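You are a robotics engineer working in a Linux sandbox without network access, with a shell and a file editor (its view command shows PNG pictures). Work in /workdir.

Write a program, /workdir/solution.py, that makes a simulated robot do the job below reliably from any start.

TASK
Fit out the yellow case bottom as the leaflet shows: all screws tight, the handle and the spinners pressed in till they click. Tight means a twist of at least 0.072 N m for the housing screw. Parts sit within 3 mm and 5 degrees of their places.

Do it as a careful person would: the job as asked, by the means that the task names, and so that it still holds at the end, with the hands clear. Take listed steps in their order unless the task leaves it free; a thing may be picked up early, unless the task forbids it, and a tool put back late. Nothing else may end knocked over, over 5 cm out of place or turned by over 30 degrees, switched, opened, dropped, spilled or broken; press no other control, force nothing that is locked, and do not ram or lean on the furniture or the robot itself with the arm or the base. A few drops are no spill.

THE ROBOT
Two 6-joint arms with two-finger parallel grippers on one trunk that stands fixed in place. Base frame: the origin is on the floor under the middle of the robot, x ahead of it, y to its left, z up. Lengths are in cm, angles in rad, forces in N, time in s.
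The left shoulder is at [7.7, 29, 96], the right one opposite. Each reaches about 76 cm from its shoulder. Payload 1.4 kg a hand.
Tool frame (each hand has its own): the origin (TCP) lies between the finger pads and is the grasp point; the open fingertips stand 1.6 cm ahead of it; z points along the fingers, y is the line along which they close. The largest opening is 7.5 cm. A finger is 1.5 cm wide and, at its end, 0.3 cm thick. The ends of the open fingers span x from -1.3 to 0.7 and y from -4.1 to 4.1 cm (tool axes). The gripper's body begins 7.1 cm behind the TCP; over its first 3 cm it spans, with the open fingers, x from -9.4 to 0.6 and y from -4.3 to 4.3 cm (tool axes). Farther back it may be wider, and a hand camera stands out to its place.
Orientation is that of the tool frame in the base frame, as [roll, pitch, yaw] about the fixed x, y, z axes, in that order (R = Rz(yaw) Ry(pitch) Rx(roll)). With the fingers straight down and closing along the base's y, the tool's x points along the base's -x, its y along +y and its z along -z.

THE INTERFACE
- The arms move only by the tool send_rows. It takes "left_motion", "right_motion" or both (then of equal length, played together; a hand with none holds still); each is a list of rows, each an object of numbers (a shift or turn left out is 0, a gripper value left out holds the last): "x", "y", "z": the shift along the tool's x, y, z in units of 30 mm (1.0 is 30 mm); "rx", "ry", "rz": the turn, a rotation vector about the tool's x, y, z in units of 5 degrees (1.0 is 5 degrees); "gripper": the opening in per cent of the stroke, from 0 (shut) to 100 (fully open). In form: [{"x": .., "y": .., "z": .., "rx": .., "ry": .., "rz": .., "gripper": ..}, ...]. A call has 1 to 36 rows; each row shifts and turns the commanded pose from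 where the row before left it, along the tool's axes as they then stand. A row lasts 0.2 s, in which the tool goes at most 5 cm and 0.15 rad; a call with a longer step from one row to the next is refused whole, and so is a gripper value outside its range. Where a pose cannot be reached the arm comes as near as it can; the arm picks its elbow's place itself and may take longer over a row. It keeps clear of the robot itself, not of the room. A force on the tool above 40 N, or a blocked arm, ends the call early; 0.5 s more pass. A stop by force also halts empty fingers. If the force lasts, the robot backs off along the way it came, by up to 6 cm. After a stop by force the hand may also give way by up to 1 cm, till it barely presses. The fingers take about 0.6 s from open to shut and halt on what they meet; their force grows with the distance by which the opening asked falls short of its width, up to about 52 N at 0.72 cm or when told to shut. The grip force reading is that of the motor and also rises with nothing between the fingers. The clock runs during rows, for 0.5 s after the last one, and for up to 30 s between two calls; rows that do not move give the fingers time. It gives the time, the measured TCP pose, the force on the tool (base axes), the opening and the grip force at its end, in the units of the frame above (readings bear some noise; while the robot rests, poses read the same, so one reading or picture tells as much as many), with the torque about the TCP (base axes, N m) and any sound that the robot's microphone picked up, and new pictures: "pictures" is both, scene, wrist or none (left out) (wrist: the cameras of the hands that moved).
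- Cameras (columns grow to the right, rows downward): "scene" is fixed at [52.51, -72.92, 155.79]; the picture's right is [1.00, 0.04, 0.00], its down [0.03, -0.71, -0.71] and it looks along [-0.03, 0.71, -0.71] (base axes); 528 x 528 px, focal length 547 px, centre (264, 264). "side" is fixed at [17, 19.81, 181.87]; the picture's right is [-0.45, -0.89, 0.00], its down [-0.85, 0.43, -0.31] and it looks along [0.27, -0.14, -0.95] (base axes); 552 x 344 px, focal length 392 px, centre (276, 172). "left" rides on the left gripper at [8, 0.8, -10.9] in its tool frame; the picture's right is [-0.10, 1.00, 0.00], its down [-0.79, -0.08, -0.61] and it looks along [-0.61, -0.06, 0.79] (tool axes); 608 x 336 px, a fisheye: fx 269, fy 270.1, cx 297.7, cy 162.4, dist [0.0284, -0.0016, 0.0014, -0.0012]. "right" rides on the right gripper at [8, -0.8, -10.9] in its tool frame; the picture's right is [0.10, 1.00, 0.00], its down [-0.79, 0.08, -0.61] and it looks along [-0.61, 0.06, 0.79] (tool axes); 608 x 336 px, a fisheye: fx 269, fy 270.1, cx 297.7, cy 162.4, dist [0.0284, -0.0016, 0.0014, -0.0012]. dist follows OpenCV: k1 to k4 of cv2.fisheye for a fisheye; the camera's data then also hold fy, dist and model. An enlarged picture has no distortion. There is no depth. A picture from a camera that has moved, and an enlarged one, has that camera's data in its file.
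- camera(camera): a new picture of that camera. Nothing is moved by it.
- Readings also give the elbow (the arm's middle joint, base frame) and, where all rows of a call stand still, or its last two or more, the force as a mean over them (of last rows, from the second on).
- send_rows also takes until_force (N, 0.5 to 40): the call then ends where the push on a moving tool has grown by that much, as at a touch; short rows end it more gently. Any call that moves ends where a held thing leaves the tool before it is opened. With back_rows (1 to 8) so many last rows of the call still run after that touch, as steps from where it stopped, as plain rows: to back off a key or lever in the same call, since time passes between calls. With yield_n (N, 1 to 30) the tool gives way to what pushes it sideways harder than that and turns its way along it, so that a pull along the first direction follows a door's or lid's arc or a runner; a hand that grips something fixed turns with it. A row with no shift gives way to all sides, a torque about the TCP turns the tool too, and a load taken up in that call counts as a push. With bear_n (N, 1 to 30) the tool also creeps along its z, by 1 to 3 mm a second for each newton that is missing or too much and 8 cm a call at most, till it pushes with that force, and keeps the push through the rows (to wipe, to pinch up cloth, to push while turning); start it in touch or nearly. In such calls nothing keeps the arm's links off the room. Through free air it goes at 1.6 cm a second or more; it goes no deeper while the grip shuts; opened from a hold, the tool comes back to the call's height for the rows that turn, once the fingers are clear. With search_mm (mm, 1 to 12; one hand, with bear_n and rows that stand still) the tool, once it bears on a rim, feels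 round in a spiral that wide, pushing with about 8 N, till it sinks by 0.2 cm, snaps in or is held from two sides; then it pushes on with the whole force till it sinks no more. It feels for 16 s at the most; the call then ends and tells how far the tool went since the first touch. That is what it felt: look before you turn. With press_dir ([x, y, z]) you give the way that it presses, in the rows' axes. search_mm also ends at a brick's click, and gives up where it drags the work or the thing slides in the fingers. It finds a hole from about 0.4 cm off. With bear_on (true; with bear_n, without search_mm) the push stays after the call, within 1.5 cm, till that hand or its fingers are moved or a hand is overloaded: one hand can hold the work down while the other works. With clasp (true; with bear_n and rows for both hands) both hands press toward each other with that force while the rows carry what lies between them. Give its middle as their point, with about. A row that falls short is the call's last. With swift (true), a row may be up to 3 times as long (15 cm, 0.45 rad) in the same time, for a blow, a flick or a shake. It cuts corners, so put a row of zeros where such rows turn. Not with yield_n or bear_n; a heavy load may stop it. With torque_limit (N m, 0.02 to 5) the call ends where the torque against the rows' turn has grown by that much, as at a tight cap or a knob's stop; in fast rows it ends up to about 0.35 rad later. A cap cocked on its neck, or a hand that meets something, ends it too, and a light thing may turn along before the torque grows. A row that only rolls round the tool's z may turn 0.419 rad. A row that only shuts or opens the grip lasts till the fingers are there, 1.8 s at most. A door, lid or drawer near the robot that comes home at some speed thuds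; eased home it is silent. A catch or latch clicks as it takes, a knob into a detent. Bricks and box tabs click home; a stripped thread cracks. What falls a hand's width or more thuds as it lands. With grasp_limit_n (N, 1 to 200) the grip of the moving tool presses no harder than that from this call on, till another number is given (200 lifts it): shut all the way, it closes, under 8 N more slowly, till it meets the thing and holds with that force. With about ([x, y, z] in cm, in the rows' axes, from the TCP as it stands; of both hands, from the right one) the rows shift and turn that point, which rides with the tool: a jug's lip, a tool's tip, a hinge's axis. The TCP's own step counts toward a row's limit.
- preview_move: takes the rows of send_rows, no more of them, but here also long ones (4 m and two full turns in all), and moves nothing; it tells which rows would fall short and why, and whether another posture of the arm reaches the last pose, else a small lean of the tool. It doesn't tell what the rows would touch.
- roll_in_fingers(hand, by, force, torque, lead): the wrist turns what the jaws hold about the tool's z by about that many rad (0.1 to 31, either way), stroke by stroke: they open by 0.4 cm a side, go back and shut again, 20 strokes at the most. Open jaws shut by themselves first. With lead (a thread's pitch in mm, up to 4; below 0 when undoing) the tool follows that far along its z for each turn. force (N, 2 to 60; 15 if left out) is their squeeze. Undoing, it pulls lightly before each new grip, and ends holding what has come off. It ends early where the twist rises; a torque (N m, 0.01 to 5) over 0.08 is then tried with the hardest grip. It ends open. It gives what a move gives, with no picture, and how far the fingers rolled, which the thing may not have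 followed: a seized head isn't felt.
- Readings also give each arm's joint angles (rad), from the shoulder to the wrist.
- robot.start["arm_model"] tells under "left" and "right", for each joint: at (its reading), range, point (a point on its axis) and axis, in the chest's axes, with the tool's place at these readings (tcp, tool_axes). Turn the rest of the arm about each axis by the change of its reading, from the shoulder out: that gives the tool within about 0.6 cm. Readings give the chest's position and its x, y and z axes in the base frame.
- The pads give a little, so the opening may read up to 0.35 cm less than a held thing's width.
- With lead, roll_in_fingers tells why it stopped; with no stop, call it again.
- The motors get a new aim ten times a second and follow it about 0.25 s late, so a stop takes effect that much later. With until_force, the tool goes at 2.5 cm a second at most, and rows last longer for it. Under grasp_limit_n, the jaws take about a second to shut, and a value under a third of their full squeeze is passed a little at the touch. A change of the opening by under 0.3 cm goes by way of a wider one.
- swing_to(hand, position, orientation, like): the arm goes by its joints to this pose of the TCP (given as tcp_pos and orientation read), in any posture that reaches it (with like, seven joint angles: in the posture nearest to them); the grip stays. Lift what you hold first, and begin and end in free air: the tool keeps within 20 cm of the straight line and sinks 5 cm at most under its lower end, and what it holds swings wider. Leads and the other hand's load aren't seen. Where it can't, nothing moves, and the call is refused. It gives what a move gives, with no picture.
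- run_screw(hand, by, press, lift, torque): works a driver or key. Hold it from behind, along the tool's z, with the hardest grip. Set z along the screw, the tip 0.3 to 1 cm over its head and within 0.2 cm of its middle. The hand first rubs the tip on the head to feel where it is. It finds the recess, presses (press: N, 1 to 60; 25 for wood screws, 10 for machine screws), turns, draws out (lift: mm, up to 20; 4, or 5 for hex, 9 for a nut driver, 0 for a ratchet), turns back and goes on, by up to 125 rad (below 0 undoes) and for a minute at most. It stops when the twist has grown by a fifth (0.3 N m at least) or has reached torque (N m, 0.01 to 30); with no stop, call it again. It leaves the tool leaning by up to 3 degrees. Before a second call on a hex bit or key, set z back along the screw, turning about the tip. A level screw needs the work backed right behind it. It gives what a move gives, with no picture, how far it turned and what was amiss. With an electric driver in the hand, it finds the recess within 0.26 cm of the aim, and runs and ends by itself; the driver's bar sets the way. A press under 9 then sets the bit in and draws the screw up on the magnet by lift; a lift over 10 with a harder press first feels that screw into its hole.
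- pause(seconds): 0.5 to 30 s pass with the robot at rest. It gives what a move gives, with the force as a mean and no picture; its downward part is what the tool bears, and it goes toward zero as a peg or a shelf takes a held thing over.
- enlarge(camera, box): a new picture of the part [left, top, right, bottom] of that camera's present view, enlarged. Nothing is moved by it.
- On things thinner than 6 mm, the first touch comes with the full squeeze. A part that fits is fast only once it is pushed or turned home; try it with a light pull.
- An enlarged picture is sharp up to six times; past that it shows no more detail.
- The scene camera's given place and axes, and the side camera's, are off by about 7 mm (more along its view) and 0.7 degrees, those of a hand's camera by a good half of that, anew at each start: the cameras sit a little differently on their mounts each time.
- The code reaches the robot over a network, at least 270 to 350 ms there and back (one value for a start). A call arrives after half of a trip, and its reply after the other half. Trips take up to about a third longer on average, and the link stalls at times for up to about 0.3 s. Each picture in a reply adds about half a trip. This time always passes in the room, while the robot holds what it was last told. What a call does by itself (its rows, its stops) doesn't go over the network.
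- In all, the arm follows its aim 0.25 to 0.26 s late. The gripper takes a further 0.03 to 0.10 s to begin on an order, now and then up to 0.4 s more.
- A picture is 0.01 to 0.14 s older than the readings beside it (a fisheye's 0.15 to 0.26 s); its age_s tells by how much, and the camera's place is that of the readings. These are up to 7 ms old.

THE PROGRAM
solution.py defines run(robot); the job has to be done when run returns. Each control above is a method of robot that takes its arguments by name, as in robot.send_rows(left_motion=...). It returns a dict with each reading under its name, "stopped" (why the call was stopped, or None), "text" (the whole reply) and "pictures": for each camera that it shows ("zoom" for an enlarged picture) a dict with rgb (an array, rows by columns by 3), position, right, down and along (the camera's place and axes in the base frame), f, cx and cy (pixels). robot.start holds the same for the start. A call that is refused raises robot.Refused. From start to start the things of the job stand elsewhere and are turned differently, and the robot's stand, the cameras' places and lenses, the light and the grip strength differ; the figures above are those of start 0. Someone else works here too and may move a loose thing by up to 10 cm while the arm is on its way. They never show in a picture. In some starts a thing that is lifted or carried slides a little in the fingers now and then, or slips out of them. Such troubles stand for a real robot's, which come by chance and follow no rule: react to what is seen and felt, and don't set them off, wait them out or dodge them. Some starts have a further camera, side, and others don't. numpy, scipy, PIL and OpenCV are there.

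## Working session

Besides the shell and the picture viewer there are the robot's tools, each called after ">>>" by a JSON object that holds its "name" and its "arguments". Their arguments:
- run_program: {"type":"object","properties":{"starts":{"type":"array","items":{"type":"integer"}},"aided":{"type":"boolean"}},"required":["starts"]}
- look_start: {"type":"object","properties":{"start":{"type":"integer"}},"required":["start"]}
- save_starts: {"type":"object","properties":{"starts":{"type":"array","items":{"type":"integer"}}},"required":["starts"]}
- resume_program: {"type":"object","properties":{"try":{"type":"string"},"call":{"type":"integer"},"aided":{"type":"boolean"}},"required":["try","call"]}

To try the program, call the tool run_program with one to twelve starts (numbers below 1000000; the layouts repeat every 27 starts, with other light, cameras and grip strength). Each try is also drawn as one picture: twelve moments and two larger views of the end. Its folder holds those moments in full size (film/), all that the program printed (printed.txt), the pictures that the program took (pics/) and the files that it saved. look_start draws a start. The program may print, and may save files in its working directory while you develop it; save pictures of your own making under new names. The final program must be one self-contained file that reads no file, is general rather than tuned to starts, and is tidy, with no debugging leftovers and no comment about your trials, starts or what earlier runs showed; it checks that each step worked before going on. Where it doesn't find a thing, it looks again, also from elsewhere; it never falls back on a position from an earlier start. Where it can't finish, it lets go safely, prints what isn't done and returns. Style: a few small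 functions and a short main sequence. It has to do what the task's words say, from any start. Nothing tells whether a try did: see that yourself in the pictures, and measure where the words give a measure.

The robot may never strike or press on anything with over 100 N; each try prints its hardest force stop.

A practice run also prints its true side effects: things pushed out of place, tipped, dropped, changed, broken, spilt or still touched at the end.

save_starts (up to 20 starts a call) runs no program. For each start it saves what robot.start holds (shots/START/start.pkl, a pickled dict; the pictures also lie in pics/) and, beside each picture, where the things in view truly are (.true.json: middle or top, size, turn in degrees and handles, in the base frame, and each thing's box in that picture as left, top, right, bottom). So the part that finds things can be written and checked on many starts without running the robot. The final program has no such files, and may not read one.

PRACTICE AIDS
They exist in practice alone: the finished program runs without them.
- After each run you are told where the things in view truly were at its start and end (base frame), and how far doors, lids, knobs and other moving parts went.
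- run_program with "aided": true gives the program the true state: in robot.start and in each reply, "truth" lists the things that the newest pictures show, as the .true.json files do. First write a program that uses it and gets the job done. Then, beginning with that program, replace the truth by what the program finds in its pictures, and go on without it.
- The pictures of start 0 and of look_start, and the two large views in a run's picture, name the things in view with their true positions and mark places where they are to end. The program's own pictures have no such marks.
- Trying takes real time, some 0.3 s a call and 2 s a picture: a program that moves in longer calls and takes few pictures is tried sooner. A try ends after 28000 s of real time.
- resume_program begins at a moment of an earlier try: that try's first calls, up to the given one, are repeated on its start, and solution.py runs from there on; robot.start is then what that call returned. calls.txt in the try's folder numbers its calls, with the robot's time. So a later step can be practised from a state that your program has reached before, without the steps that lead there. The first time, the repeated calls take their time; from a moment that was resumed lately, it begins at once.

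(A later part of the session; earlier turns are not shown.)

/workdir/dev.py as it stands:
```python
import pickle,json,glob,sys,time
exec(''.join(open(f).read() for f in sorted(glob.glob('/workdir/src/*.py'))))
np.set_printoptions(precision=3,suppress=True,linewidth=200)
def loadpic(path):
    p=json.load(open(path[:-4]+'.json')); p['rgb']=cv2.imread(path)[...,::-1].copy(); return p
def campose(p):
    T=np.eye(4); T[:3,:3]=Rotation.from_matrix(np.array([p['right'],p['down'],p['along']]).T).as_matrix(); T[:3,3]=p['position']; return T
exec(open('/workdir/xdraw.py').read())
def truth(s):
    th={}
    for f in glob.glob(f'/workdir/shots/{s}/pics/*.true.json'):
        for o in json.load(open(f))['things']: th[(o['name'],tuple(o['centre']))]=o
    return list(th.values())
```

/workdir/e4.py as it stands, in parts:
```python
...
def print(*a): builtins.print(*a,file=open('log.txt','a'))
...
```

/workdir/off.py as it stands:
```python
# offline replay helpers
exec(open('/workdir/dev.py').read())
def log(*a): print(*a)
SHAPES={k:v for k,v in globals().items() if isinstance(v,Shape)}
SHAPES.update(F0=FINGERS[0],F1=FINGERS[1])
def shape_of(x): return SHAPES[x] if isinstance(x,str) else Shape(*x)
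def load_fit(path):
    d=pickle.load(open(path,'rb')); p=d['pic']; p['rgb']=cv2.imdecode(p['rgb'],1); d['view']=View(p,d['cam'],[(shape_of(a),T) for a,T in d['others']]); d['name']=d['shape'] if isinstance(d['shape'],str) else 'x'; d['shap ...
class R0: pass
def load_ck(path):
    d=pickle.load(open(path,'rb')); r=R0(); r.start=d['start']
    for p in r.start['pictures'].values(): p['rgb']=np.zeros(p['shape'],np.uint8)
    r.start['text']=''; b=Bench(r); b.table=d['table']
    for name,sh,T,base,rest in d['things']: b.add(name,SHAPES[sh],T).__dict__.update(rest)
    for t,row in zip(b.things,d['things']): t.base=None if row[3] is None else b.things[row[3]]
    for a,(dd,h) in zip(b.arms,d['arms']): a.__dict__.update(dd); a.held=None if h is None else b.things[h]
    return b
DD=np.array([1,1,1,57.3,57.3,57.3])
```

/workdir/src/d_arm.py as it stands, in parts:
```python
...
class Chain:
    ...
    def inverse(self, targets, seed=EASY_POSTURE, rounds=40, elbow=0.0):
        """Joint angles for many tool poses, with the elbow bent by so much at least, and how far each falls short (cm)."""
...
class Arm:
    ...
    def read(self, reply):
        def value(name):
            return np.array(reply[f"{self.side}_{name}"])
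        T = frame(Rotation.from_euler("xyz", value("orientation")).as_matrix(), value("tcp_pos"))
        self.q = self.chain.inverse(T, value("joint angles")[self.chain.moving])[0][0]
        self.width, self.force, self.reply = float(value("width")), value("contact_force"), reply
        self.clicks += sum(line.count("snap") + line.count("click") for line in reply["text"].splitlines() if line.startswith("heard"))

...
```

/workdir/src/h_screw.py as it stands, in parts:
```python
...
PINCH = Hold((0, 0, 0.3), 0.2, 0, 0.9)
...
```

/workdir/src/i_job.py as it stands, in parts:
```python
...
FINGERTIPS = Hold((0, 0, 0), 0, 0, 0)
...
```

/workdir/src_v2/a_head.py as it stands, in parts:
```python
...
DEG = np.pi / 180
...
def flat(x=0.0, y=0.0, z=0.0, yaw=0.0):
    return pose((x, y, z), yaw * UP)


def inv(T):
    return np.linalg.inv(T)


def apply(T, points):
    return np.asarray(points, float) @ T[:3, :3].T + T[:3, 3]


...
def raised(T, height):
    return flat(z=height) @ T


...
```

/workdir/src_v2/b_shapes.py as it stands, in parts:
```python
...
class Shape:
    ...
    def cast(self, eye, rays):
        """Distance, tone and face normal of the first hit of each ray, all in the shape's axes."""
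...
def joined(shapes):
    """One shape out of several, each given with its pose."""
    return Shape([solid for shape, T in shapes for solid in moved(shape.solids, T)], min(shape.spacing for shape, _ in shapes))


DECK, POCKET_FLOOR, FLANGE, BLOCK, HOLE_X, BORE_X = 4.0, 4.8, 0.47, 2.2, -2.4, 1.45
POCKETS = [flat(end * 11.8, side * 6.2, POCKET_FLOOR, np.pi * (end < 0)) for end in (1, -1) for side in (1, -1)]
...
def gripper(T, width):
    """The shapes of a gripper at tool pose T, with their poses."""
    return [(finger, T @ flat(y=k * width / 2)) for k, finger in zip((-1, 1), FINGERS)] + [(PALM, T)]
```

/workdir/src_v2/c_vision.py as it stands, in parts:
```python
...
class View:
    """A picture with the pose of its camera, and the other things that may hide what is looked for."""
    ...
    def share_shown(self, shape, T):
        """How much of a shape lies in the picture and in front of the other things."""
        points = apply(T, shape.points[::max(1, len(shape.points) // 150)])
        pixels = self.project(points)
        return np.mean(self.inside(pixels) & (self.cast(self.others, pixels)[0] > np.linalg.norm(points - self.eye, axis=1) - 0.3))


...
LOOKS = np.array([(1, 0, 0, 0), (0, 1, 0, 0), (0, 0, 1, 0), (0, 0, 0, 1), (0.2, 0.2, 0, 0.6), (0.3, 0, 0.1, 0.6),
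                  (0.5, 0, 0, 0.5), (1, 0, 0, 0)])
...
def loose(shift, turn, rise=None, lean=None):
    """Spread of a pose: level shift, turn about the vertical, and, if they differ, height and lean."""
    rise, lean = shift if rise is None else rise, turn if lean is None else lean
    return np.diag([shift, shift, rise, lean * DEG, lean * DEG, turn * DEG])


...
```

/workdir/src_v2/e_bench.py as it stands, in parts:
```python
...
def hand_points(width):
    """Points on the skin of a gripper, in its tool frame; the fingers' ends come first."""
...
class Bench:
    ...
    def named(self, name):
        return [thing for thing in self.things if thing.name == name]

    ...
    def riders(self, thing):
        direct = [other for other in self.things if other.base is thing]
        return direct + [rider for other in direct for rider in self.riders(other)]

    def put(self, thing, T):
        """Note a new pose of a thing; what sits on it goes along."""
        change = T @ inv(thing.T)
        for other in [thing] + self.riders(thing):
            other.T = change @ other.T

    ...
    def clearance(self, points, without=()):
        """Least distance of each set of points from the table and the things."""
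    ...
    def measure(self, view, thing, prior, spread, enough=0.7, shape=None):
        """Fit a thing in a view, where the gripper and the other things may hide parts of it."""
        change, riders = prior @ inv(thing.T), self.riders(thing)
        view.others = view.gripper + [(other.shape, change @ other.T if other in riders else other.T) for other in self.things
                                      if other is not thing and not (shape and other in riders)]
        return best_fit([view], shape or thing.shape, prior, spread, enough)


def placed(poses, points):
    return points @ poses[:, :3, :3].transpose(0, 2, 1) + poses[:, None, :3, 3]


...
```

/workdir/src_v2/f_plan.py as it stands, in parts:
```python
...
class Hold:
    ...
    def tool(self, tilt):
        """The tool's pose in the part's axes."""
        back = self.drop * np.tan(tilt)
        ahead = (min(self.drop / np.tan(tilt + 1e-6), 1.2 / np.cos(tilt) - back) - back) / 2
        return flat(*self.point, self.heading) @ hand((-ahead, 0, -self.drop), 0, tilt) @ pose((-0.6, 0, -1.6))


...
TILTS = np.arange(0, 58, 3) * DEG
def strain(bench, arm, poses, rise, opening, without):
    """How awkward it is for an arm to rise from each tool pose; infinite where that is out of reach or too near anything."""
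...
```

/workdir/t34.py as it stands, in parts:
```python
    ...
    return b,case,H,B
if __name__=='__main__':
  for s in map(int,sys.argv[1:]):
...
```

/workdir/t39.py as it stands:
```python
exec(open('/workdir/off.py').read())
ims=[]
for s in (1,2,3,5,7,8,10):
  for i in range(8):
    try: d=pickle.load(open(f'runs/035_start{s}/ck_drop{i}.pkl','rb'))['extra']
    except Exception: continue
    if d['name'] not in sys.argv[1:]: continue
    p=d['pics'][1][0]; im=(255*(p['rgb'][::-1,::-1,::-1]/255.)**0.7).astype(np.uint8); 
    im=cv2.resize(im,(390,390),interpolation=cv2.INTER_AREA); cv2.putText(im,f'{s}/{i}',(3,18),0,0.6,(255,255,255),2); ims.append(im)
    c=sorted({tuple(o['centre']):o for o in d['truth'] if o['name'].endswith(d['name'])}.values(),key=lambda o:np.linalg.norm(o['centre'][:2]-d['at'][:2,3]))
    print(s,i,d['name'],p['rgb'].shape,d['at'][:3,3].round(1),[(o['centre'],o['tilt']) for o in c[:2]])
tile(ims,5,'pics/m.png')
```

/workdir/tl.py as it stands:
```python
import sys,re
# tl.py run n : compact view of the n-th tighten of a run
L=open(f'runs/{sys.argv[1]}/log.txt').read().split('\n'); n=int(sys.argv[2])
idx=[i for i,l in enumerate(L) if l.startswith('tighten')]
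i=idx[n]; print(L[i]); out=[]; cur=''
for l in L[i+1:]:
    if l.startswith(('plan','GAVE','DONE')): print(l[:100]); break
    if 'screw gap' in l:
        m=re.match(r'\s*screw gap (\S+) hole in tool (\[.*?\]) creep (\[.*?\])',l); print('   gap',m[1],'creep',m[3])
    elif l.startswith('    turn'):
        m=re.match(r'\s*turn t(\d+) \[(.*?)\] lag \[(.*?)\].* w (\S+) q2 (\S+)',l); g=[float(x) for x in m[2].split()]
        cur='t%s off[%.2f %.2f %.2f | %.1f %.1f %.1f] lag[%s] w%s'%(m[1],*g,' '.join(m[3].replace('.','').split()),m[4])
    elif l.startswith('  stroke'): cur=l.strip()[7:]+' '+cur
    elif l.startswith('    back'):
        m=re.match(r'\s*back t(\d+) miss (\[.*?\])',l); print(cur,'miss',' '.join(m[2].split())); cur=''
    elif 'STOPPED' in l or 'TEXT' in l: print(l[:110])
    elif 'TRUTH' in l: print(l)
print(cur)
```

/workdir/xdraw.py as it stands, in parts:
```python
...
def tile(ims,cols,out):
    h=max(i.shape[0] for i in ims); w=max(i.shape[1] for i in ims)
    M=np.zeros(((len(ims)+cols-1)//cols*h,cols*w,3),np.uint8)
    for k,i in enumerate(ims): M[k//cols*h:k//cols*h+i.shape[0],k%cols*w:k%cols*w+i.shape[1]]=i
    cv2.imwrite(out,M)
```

View /workdir/pics/m.png

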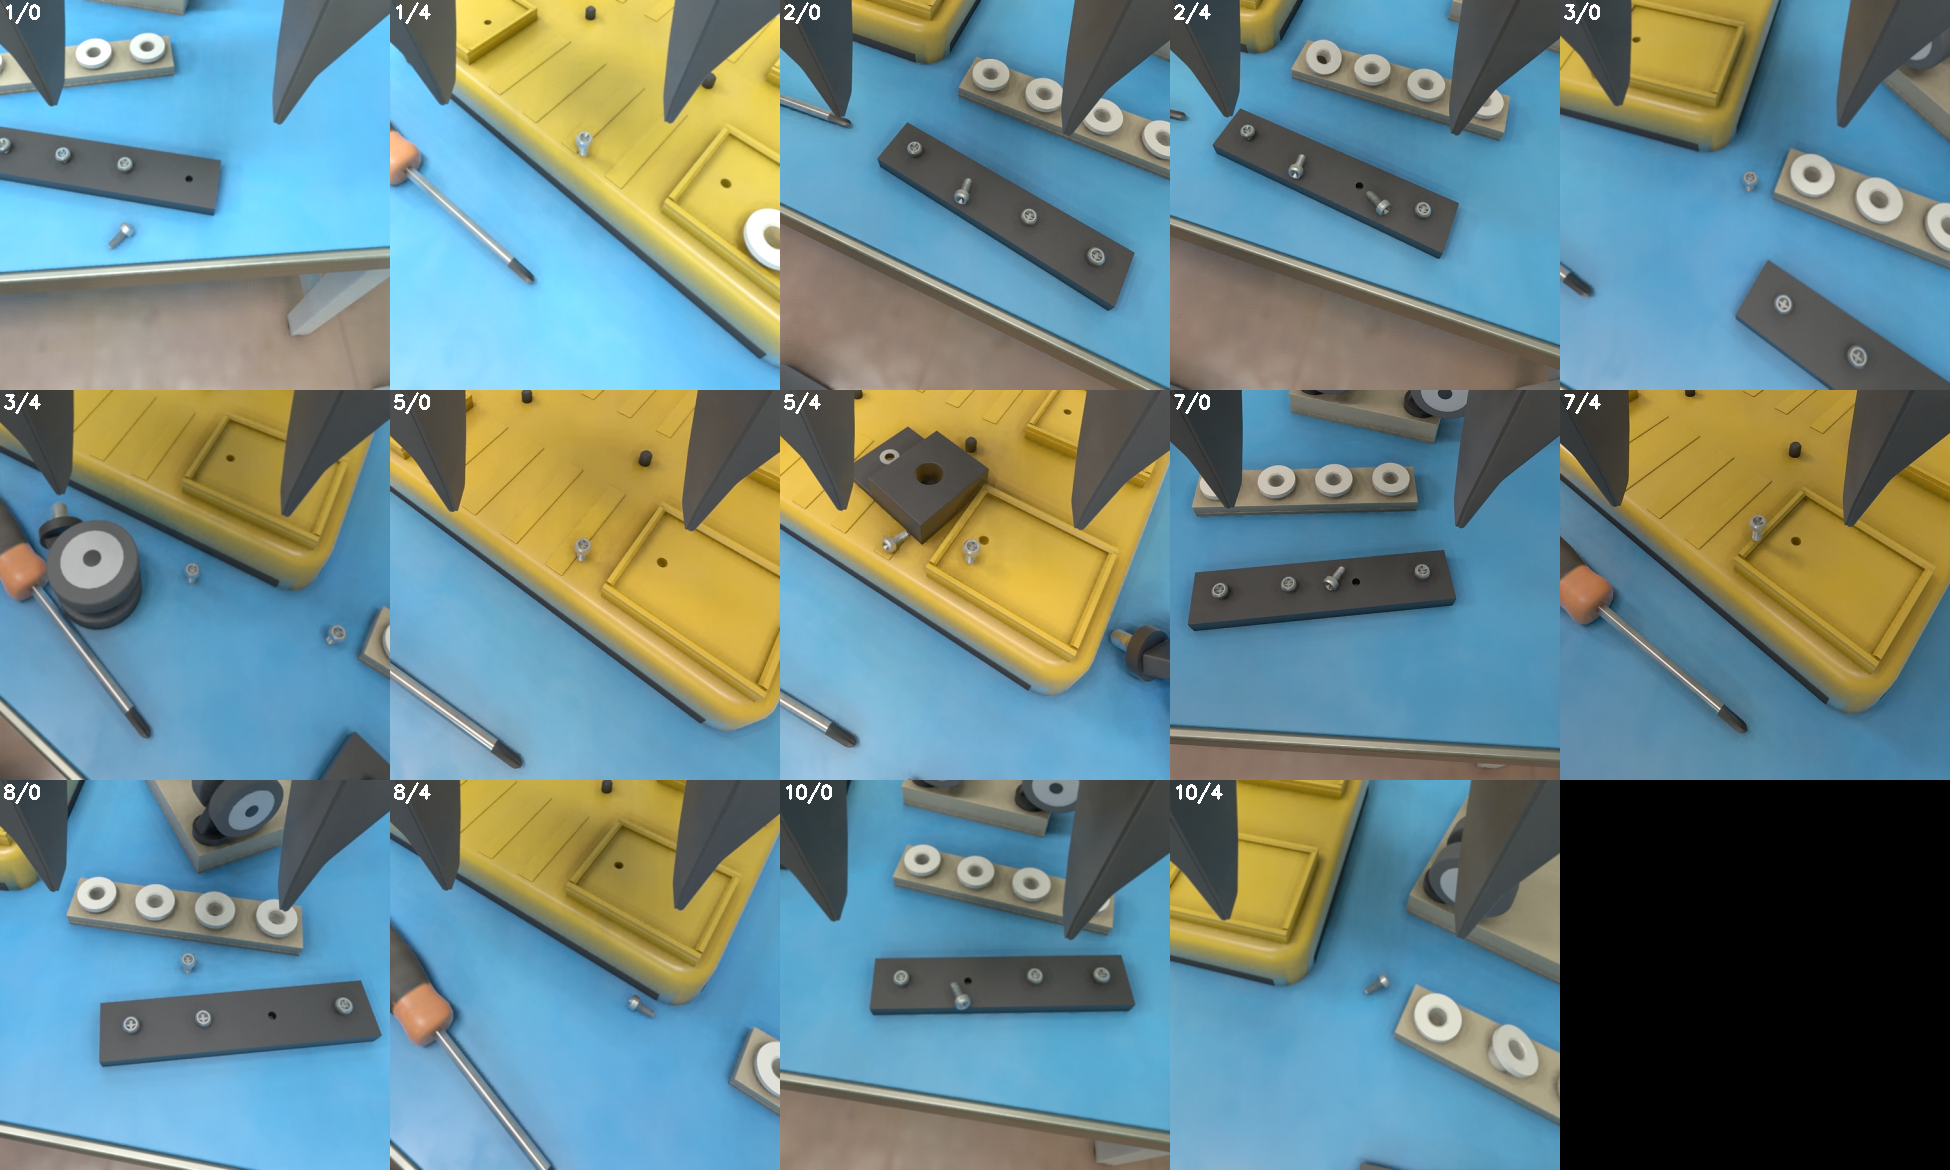

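```bash
cd /workdir && sed -i 's/(390,390)/(310,310)/; s/tile(ims,5,/tile(ims,7,/' t39.py && python3 t39.py bush spinner housing handle | cut -c1-110 | sed 's/(608, 608, 3)//' > /tmp/o.txt; grep -c . /tmp/o.txt
```

```text
40
```

View /workdir/pics/m.png

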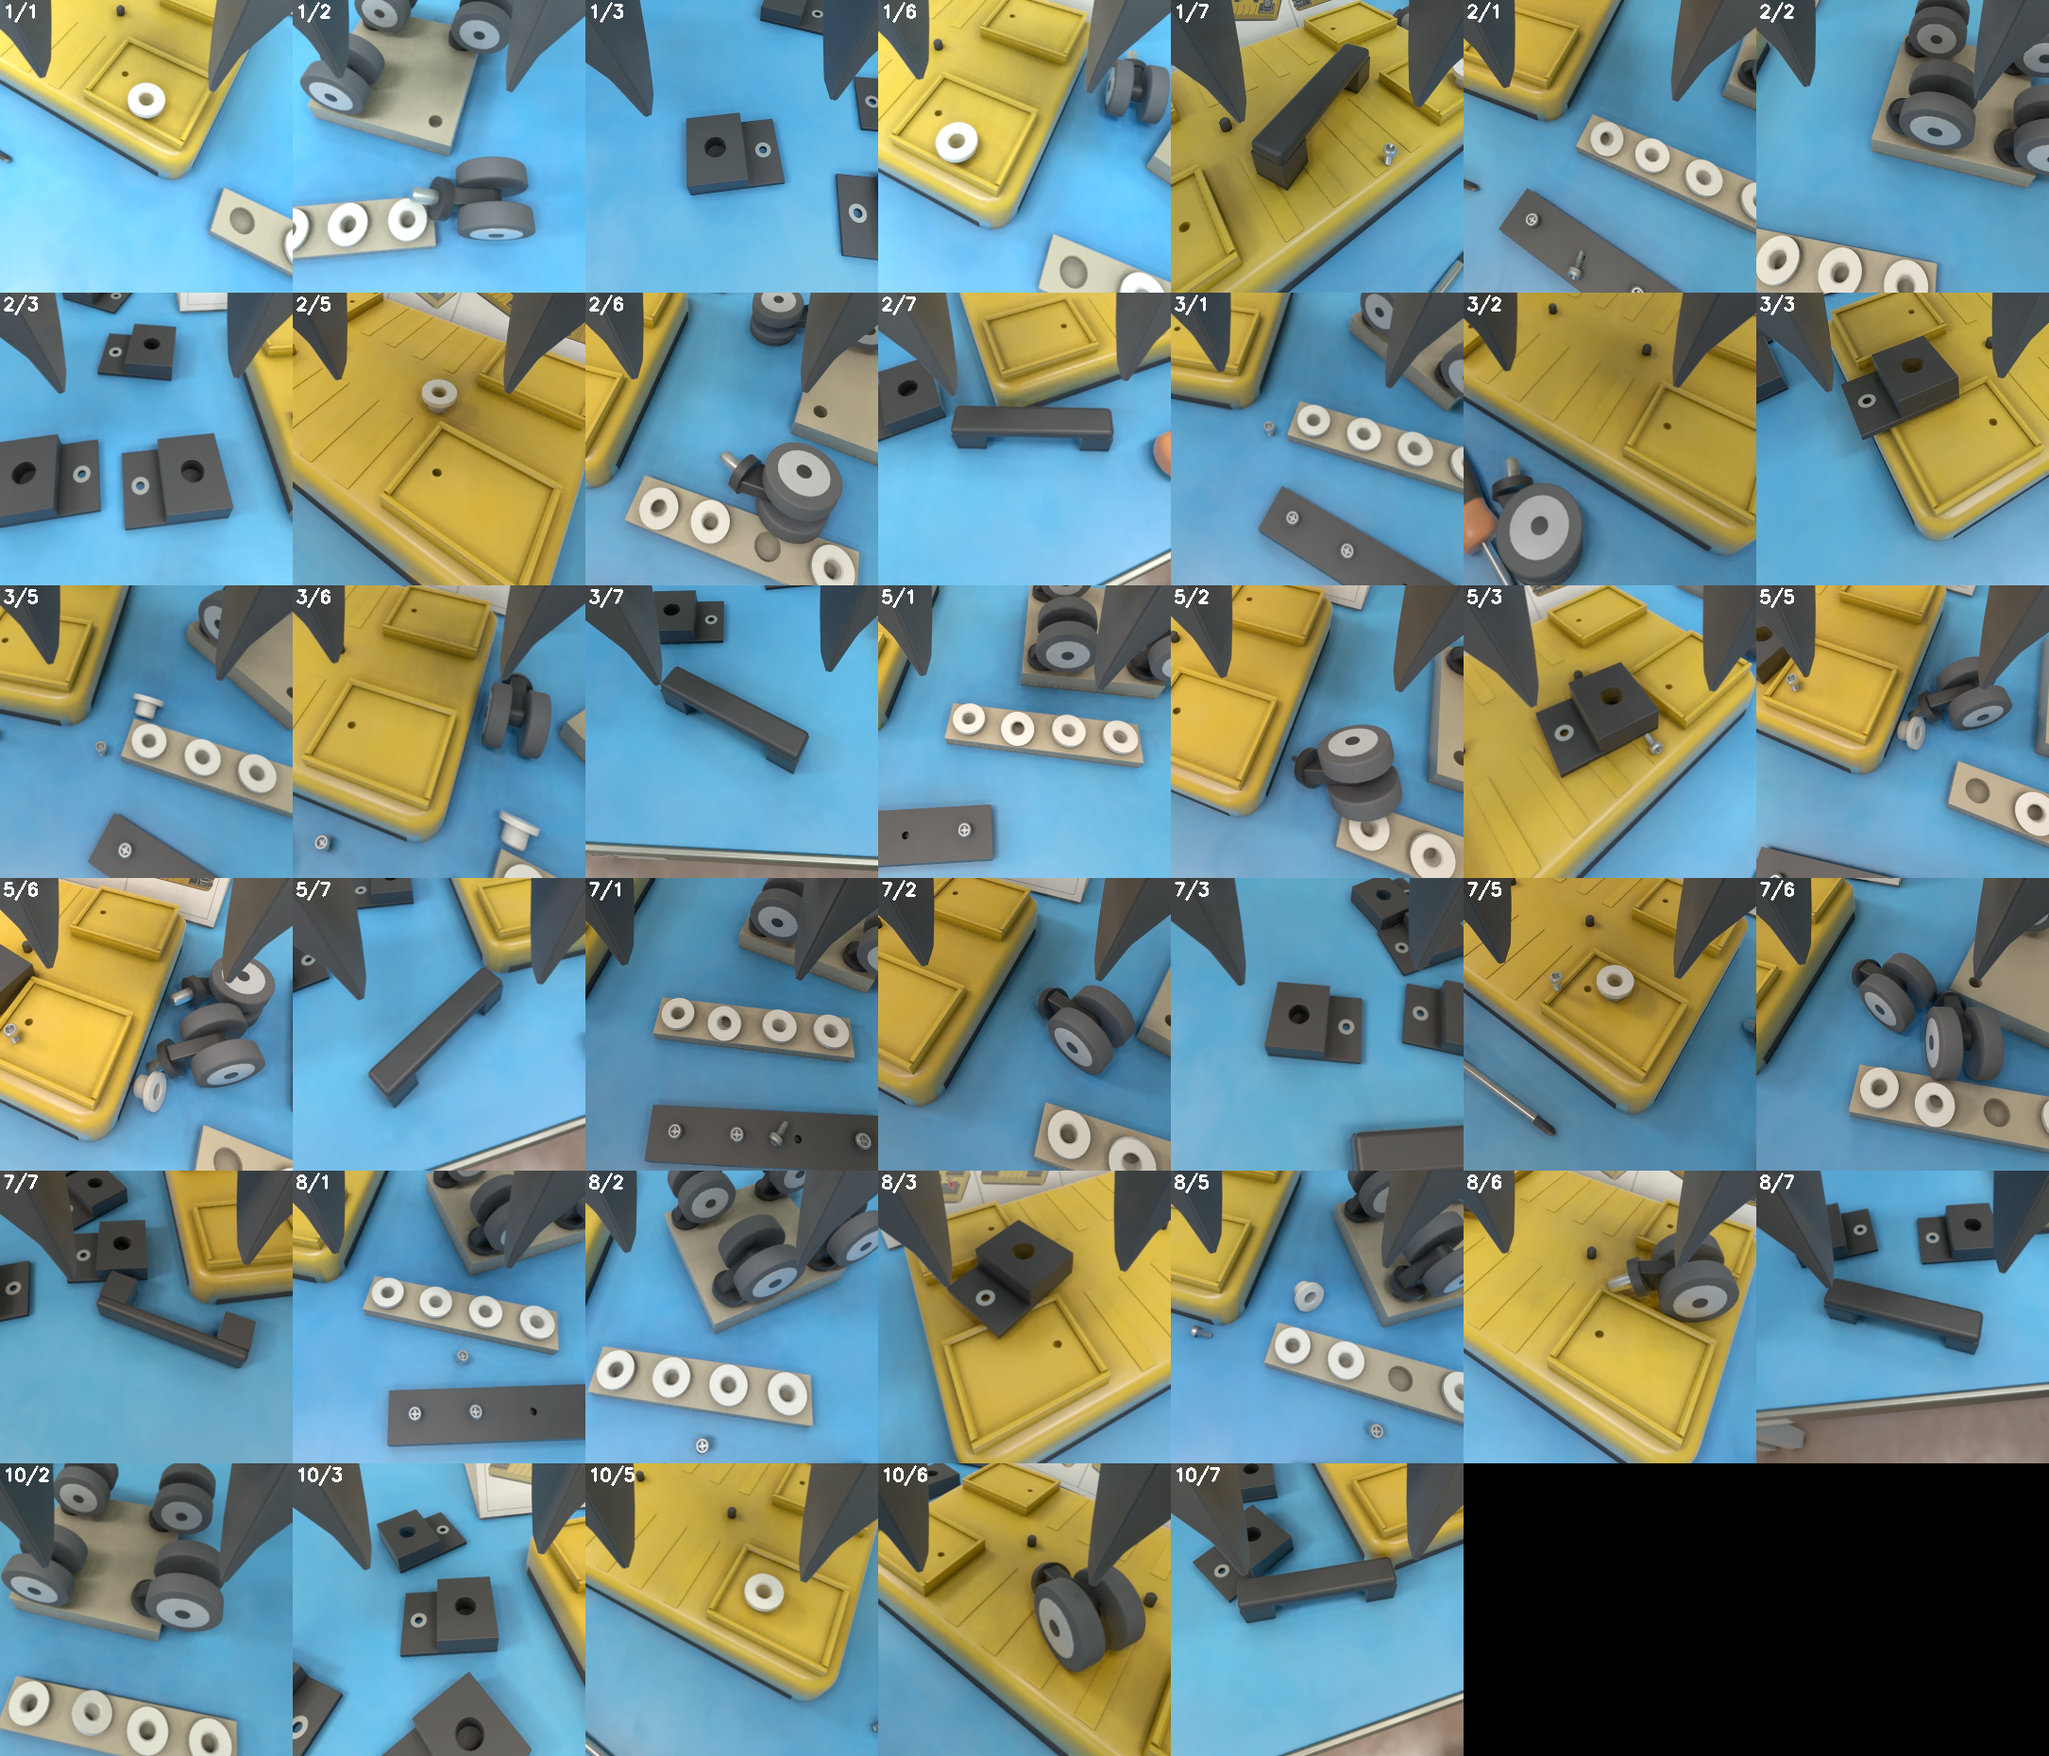

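```bash
cd /workdir && cat > t40.py <<'E'
exec(open('/workdir/off.py').read())
for s in (2,8,7):
    b=load_ck(f'runs/035_start{s}/ck_survey.pkl'); arm=b.left
    h=max(b.named('housing'),key=lambda h:h.T[0,3]); out=(h.T[:3,3]-arm.chain.points[0])*(1,1,0); hd=np.arctan2(out[1],out[0])
    print(s,h.T[:3,3],np.linalg.norm(out),np.linalg.norm((apply(h.T,(BORE_X,0,0))-arm.chain.points[0])[:2]),[o.T[:2,3] for o in b.named('housing')])
    for t in range(45,72,3):
        T=raised(flat(*apply(h.T,(BORE_X,0,BLOCK)),hd)@FINGERTIPS.tool(t*DEG),-.6)
        q,sh=arm.chain.inverse(np.array([T,raised(T,2)]))
        print('  ',t,q[:,2],sh,[round(float(b.clearance(placed(T[None],p),[h])[0]),2) for p in hand_points(.1)])
b=load_ck(glob.glob('runs/035_start16/ck_tighten*.pkl')[0]); s=[x for x in b.named('screw') if x.base.name=='housing'][0]
headings, hole = np.arange(60, -91, -5) * DEG, apply(s.base.T, (HOLE_X, 0, FLANGE))
print(hole,headings/DEG)
for arm in b.arms:
  for tilt in TILTS[8:]:
    poses=np.array([flat(*hole, heading) @ PINCH.tool(tilt) for heading in headings])
    cl=b.clearance(placed(raised(poses, 0.3), hand_points(PINCH.opening)[0]), [s])
    c=strain(b,arm,poses,.5,PINCH.opening,[s])
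    print(arm.side,round(tilt/DEG),' '.join('  x' if k<.25 else '  .' if x==np.inf else '%3d'%(x*10) for k,x in zip(cl,c)))
E
python3 t40.py
```

```text
2 [77.573 33.705 73.787] 71.6571264111727 72.4562174407206 [array([52.381, 27.591]), array([65.584, 29.19 ]), array([53.866, 38.515]), array([77.573, 33.705])]
   45 [0.512 0.469] [4.085 4.236] [1.6, 2.42]
   48 [0.559 0.513] [2.96  3.085] [1.6, 1.99]
   51 [0.207 0.575] [2.53  1.971] [1.6, 1.79]
   54 [0. 0.] [1.177 1.156] [1.6, 1.1]
   57 [0.227 0.24 ] [0.093 0.047] [1.6, 0.35]
   60 [0.581 0.602] [0. 0.] [1.6, -0.3]
   63 [0.729 0.751] [0. 0.] [1.6, -1.18]
   66 [0.83  0.855] [0. 0.] [1.6, -2.06]
   69 [0.906 0.934] [0. 0.] [1.6, -2.92]
8 [77.547 27.141 74.116] 71.6120276361222 71.05921797669122 [array([47.744, 23.179]), array([59.315, 28.419]), array([49.357, 35.182]), array([77.547, 27.141])]
   45 [0.54  0.493] [2.736 2.897] [1.6, 1.68]
   48 [0.597 0.544] [1.622 1.748] [1.6, 0.96]
   51 [0. 0.] [0.65  0.678] [1.6, 0.17]
   54 [0.472 0.474] [0. 0.] [1.6, -0.72]
   57 [0.688 0.696] [0. 0.] [1.6, -0.59]
   60 [0.821 0.832] [0. 0.] [1.6, -0.3]
   63 [0.919 0.935] [0. 0.] [1.6, -1.18]
   66 [0.997 1.015] [0. 0.] [1.6, -2.06]
   69 [1.058 1.08 ] [0. 0.] [1.6, -2.92]
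7 [76.267 36.819 74.284] 70.56754230481118 69.77778596386442 [array([53.048, 30.501]), array([63.112, 33.235]), array([50.993, 41.499]), array([76.267, 36.819])]
   45 [0.594 0.542] [1.499 1.652] [1.6, 1.72]
   48 [0.187 0.037] [0.588 0.513] [1.6, 1.08]
   51 [0.546 0.537] [0. 0.] [1.6, 0.67]
   54 [0.743 0.743] [0. 0.] [1.6, 0.66]
   57 [0.874 0.879] [0. 0.] [1.6, 0.35]
   60 [0.974 0.983] [0. 0.] [1.6, -0.3]
   63 [1.056 1.068] [0. 0.] [1.6, -1.18]
   66 [1.122 1.138] [0. 0.] [1.6, -2.06]
   69 [1.176 1.195] [0. 0.] [1.6, -2.92]
[60.36  -7.396 79.34 ] [ 60.  55.  50.  45.  40.  35.  30.  25.  20.  15.  10.   5.   0.  -5. -10. -15. -20. -25. -30. -35. -40. -45. -50. -55. -60. -65. -70. -75. -80. -85. -90.]
left 24   .   .   .   .   .   .   .   x   x   .   .   .   .   .   .   .   .   x   x   x   x   x   x   x   .   .   .   .   .   .   .
left 27   .   .   .   .   .   .   x   x   x   .   .   .   .   .   .   .   .   x   x   x   x   x   x   x   x   .   .   .   .   .   .
left 30   x   x   x   x   x   x   x   x   x   x   x   .   .   .   .   .   .   x   x   x   x   x   x   x   x   .   .   .   .   .   .
left 33   x   x   x   x   x   x   x   x   x   x   x   x   .   .   .   .   .   x   x   x   x   x   x   x   .   .   .   .   .   .   .
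left 36   x   x   x   x   x   x   x   x   x   x   x   x   x   .   .   .   .   x   x   x   x   x   x   x   .   .   .   .   .   .   .
left 39   x   x   x   x   x   x   x   x   x   x   x   x   x   .   .   .   .   x   x   x   x   x   x   x   .   .   .   .   .   .   .
left 42   x   x   x   x   x   x   x   x   x   x   x   x   x   .   .   .   .   x   x   x   x   x   x   .   .   .   .   .   .   .   .
left 45   x   x   x   x   x   x   x   x   x   x   x   x   x   .   .  23  18  17   x   x   x   x   x  23   .   .   .   .   .   .   .
left 48   x   x   x   x   x   x   x   x   x   x   x   x   x  26  20  18  17  16   x   x   x   x  16  17  19  28   .   .   .   .   .
left 51   x   x   x   x   x   x   x   x   x   x   x   x   x  22  20  20  18  17  17   x   x  17  17  18  19  20  28   .   .   .   .
left 54   x   x   x   x   x   x   x   x   x   x   x   x   x   .  27   .  21  19  19  19  19  20  20  20  22  23  26   .   .   .   .
left 57   x   x   x   x   x   x   x   x   x   x   x   x   x   x   .   .  39  39   .   .   .   .   .   .   .   .   .   .   .   .   .
right 24   .   .   .   .   .   .   .   x   x   .   .   .   .   .   .   .   .   x   x   x   x   x   x   x   .   .   .   .   .   .   .
right 27   .   .   .   .   .   .   x   x   x   .  17  20   .   .   .   .   .   x   x   x   x   x   x   x   x   .   .   .   .   .   .
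right 30   x   x   x   x   x   x   x   x   x   x   x  10  11  13  16   .   .   x   x   x   x   x   x   x   x   .   .   .   .   .   .
right 33   x   x   x   x   x   x   x   x   x   x   x   x  10  10  11  13  17   x   x   x   x   x   x   x   .   .   .   .   .   .   .
right 36   x   x   x   x   x   x   x   x   x   x   x   x   x  10  10  11  12   x   x   x   x   x   x   x   .   .   .   .   .   .   .
right 39   x   x   x   x   x   x   x   x   x   x   x   x   x  10  11  11  12   x   x   x   x   x   x   x   .   .   .   .   .   .   .
right 42   x   x   x   x   x   x   x   x   x   x   x   x   x  11  11  12  12   x   x   x   x   x   x   .   .   .   .   .   .   .   .
right 45   x   x   x   x   x   x   x   x   x   x   x   x   x  13  13  13  13  14   x   x   x   x   x   .   .   .   .   .   .   .   .
right 48   x   x   x   x   x   x   x   x   x   x   x   x   x  15  15  15  15  15   x   x   x   x   .   .   .   .   .   .   .   .   .
right 51   x   x   x   x   x   x   x   x   x   x   x   x   x  18  17  18  17  17  17   x   x   .   .   .   .   .   .   .   .   .   .
right 54   x   x   x   x   x   x   x   x   x   x   x   x   x   .  26   .  20  20  20  21  25   .   .   .   .   .   .   .   .   .   .
right 57   x   x   x   x   x   x   x   x   x   x   x   x   x   x   .   .  38  39   .   .   .   .   .   .   .   .   .   .   .   .   .
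```

```bash
cd /workdir && cat > t41.py <<'E'
exec(open('/workdir/off.py').read())
def longest(bench, screw, op, thr, power):
    headings, hole, strokes = np.arange(150, -151, -5) * DEG, apply(screw.base.T, (HOLE_X, 0, FLANGE)), []
    poses = np.array([flat(*hole, heading) @ PINCH.tool(tilt) for tilt in TILTS for heading in headings])
    tight = bench.clearance(placed(raised(poses, 0.3), hand_points(op)[0]), [screw]) < thr
    for arm in bench.arms:
        costs = np.where(tight, np.inf, strain(bench, arm, poses, 0.5, op, [screw])).reshape(len(TILTS), -1)
        for tilt, row in zip(TILTS, costs):
            for first, end in np.flatnonzero(np.diff(np.r_[0, row < np.inf, 0])).reshape(-1, 2):
                strokes.append((power*np.log(min(end - first, 25)) - row[first:end].mean(), arm.side[0], round(tilt/DEG), (headings[first:end][:25][[0,-1]]/DEG).round().astype(int).tolist(),round(float(row[first:end].mean()),1)))
    return max(strokes)[1:]
for s in ('035_start16','035_start7','033_start9','035_start3'):
    b=load_ck(f'runs/{s}/ck_survey.pkl'); case=b.named('case')[0]
    for h,P in zip(b.named('housing'),POCKETS): h.T=case.T@P; h.base=case
    for h,sc in zip(b.named('housing'),b.named('screw')):
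        sc.base=h; sc.T=h.T@flat(HOLE_X,0,1)
    for sc in b.named('screw'):
        print(s,sc.T[:2,3].round(),[longest(b,sc,*a) for a in ((1.7,.25,1),(1.4,.25,1.5),(1.4,.15,1.5))])
E
python3 t41.py; python3 tl.py 035_start16 200 2>/dev/null | sed -n '1,12p;100,125p' | cut -c1-220
```

```text
035_start16 [60. -7.] [('l', 54, [-20, -70], 2.0), ('l', 51, [-5, -70], 2.0), ('r', 36, [15, -25], 1.1)]
035_start16 [48. -7.] [('r', 18, [135, 35], 0.6), ('r', 6, [140, 20], 0.6), ('r', 6, [140, 20], 0.6)]
035_start16 [61. 11.] [('l', 30, [15, -5], 1.0), ('l', 27, [15, -55], 1.2), ('l', 27, [15, -55], 1.2)]
035_start16 [48. 11.] [('l', 18, [-35, -130], 0.5), ('l', 6, [10, -110], 0.5), ('l', 6, [15, -105], 0.5)]
035_start7 [63. -3.] [('l', 54, [-20, -70], 2.1), ('l', 51, [-5, -65], 2.1), ('l', 51, [-5, -65], 2.1)]
035_start7 [51. -3.] [('r', 18, [110, 35], 0.9), ('r', 24, [110, -10], 0.8), ('r', 24, [110, -10], 0.8)]
035_start7 [64. 16.] [('l', 36, [15, 0], 1.0), ('l', 42, [40, -5], 1.3), ('l', 33, [25, -25], 1.1)]
035_start7 [51. 16.] [('l', 18, [-35, -125], 0.6), ('l', 12, [10, -110], 0.6), ('l', 12, [15, -105], 0.6)]
033_start9 [ 61. -18.] [('r', 27, [10, -20], 0.9), ('r', 27, [60, -35], 1.0), ('r', 27, [60, -35], 1.0)]
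033_start9 [ 49. -17.] [('r', 6, [130, 45], 0.4), ('r', 6, [130, 10], 0.5), ('r', 6, [130, 10], 0.5)]
033_start9 [62.  1.] [('r', 54, [65, 15], 1.9), ('r', 45, [65, -5], 1.6), ('r', 45, [65, -5], 1.6)]
033_start9 [49.  2.] [('l', 18, [-40, -120], 0.9), ('l', 24, [25, -95], 0.8), ('l', 24, [25, -95], 0.8)]
035_start3 [62. -7.] [('l', 54, [-15, -60], 2.0), ('r', 42, [10, -25], 1.3), ('r', 42, [15, -25], 1.3)]
035_start3 [50. -8.] [('r', 18, [135, 40], 0.6), ('r', 12, [135, 15], 0.6), ('r', 12, [135, 15], 0.6)]
035_start3 [60. 12.] [('l', 27, [25, -5], 1.1), ('l', 27, [25, -60], 1.1), ('l', 27, [25, -60], 1.1)]
035_start3 [48. 11.] [('l', 18, [-30, -130], 0.5), ('l', 6, [15, -105], 0.5), ('l', 6, [20, -100], 0.5)]
```

```bash
cd /workdir && for s in 12 14 15 16; do echo == $s; awk '/stroke [0-9]/{n=$2; tw=$6; if($7=="False")f=f" "n} /screw gap/{printf "%s:%s(%s) ", n,$3,tw} END{print "\nfalse:" f}' runs/035_start$s/log.txt; grep "screw gap" runs/035_start$s/log.txt | tail -1;  grep "fit.* SCREW" runs/035_start$s/log.txt | awk '{printf "%s ", $4}' | sed 's/m=//g'; echo; done; cat runs/035_start*/log.txt | grep "fit... x" | awk -F'[][]' '{split($2,a," "); printf "%s ", a[3]}'
```

```text
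== 12
:0.52() 1:0.44(0.00) 2:0.47(0.00) 4:0.40(0.00) 6:0.39(0.00) 8:0.35(0.00) 10:0.31(0.00) 12:0.26(0.00) 14:0.20(0.00) 16:0.12(0.00) 18:0.09(0.00) 20:0.07(0.00) 22:-0.00(0.00) 24:0.04(0.17) 26:-0.03(0.50) 28:-0.06(0.84) 30:-0.03(1.17) 32:-0.05(1.50) 34:-0.05(1.84) 36:-0.05(2.17) 
false: 2
  screw gap -0.05 hole in tool [ 0.28 -0.01  1.61] creep [ 0.11 -0.08 -0.35 -0.42]
0.55 0.62 0.56 0.61 0.63 0.65 0.65 0.61 0.66 0.68 0.66 0.62 0.61 0.57 0.46 0.53 0.50 0.58 0.50 0.47 0.53 0.59 0.68 0.61 0.59 
== 14
:0.49() 1:0.44(0.00) 2:0.44(0.00) 4:0.38(0.00) 6:0.35(0.00) 8:0.34(0.00) 10:0.29(0.00) 12:0.25(0.00) 14:0.21(0.00) 16:0.17(0.00) 18:0.12(0.00) 20:0.07(0.00) 22:0.04(0.00) 24:-0.00(0.00) 26:0.01(0.17) 28:0.00(0.50) 30:0.01(0.84) 32:0.01(1.17) 34:-0.01(1.50) 36:0.00(1.84) 38:0.00(2.17) 
false: 2
  screw gap 0.00 hole in tool [0.25 0.02 1.57] creep [ 0.03  0.46 -0.03 -0.94]
0.65 0.60 0.45 0.55 0.53 0.61 0.60 0.66 0.60 0.60 0.67 0.63 0.68 0.59 0.58 0.54 0.51 0.52 0.50 0.50 0.54 0.55 0.48 0.51 0.54 0.56 0.54 
== 15
:0.47() 0:0.49(0.00) 2:0.40(0.00) 9:0.34(0.00) 16:0.33(0.00) 23:0.30(0.00) 30:0.27(0.00) 37:0.22(0.00) 44:0.17(0.00) 51:0.14(0.00) 58:0.10(0.00) 65:0.06(0.00) 72:0.02(0.00) 77:0.00(0.28) 82:-0.03(0.63) 87:-0.06(0.97) 92:-0.06(1.32) 97:-0.06(1.67) 102:-0.07(2.01) 107:-0.07(2.36) 
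false: 0 2
  screw gap -0.07 hole in tool [ 0.53 -0.06  1.58] creep [ 0.48 -0.19 -0.02  0.45]
0.48 0.53 0.52 0.55 0.59 0.65 0.41 0.45 0.54 0.62 0.57 0.54 0.57 0.56 0.54 0.48 0.48 0.44 0.47 0.57 0.66 0.64 0.64 0.63 0.71 
== 16
:0.46() 2:0.39(0.00) 11:0.33(0.00) 20:0.28(0.00) 29:0.25(0.00) 38:0.21(0.00) 47:0.19(0.00) 56:0.16(0.00) 65:0.09(0.00) 74:0.07(0.00) 83:0.01(0.00) 89:0.02(0.28) 95:-0.01(0.61) 101:-0.04(0.94) 107:-0.06(1.28) 113:-0.08(1.61) 119:-0.09(1.95) 125:-0.09(2.28) 
false: 2
  screw gap -0.09 hole in tool [ 0.54 -0.04  1.58] creep [ 0.8   0.12 -0.04  0.68]
0.58 0.52 0.60 0.54 0.57 0.61 0.57 0.66 0.76 0.62 0.65 0.60 0.53 0.57 0.55 0.60 0.58 0.67 0.76 0.84 0.85 0.85 0.87 
-0.95 0.27 -0.25 -0.05 -0.01 -0.04 -0.11 -0.02 -0.24 0.05 -0.25 0.08 -0.06 0.05 0.08 -0.04 -0.16 0.02 0.03 -0.03 -0.12 0.04 -0.29 0.06 -0.26 0.11 0.1 -0.03 -0.34 0.09 -0.28 0.08 0.05 0.12 0.45 0.05 1.02 -0.12 -0.19 0.09 0.37 -1.07 -0.2 -0.01 0.07 0.53 -0.18 0.05 0.02 0.01 -0.02 -0.01 -0.23 0.05 -0.06 0. -0.08 -0.02 0.48 0.55 -0.15 -0.03 -0.04 0.06 0.07 -0.08 -0.23 0.07 -0.13 0.07 0.17 -0.07 -0.35 -0.34 -0.08 0.01 -0.08 0.01 -0.11 0.05 -0.28 0.03 -0.01 0.03 -0.13 -0.07 -0.3 0.04 -0.31 -0.01 -0.15 -0.02 -0.03 -0.05 -0.24 -0.01 -0.18 -0.04 -0.09 -0.07 0.32 -0.17 -0.45 0.1 -0.1 -0.01 -0.19 0.04 -0.37 0.09 -0.18 0.05 -0.14 -0.04 
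```

```bash
cd /workdir && cp -r src src_v3 && cat > t42.py <<'E'
exec(open('/workdir/off.py').read())
RESTS = {"housing": [(0, 0, 0), (90, 0, 0), (-90, 0, 0), (0, 90, 0), (180, 0, 0)], "handle": [(0, 0, 0), (90, 0, 0)],
         "screw": [(0, 0, 0), (0, 78, 0)], "bush": [(0, 0, 0), (0, 67, 0), (180, 0, 0)],
         "spinner": [(0, 61, 0), (0, -98, 0), (90, 0, 0), (-90, 0, 0)]}
def samples(names):
  for s in (1,2,3,5,7,8,10):
    for i in range(8):
        f=f'runs/035_start{s}/ck_drop{i}.pkl'
        try: d=pickle.load(open(f,'rb'))['extra']
        except Exception: continue
        if d['name'] in names: yield f'{s}/{i}',load_ck(f),d
def mkview(pic):
    v=View(pic[0],pic[1]); v.gripper=gripper(pic[2],pic[3]); return v
def whole(bench, root):
    return joined([(other.shape, inv(root.T) @ other.T) for other in [root] + bench.riders(root)]) if "rack" in root.name else None
def refresh(bench, view, without):
    for root in bench.things:
        view.others = view.gripper
        if root.base is None and root is not without and view.share_shown(root.shape, root.T) > 0.15:
            T, match, _ = bench.measure(view, root, root.T, loose(0.5, 1.5, 0.3, 0.4), 0.6, whole(bench, root))
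            if match > 0.45: bench.put(root, T)
def strange(view, step=3):
    columns, rows = (np.arange(0, size, step) for size in view.size)
    pixels = np.dstack(np.meshgrid(columns, rows)).astype(float)
    _, tones, _, which = view.cast(view.others, pixels.reshape(-1, 2))
    allowed = ((LOOKS[tones] > 0.25) | np.isin(which, (0, 1, 2))[:, None]).reshape(len(rows), -1, 4).astype(np.float32)
    return 1 - np.sum(view.tones[::step, ::step] * cv2.dilate(allowed, np.ones((3, 3))), axis=2)
if __name__=='__main__':
  ims=[]
  for tag,b,d in samples(sys.argv[1:]):
    v=mkview(d['pics'][1]); t=time.time(); refresh(b,v,None); v.others=v.gripper+[(x.shape,x.T) for x in b.things]
    m=strange(v); ims.append(cv2.putText(cv2.cvtColor((np.clip(m,0,1)[::-1,::-1]*255).astype(np.uint8),8),tag,(3,15),0,.5,(0,0,255),2))
  tile(ims,9,'pics/m.png')
E
time python3 t42.py screw bush spinner housing handle
```

```text
real	0m52.503s
user	1m16.776s
sys	0m8.512s
```

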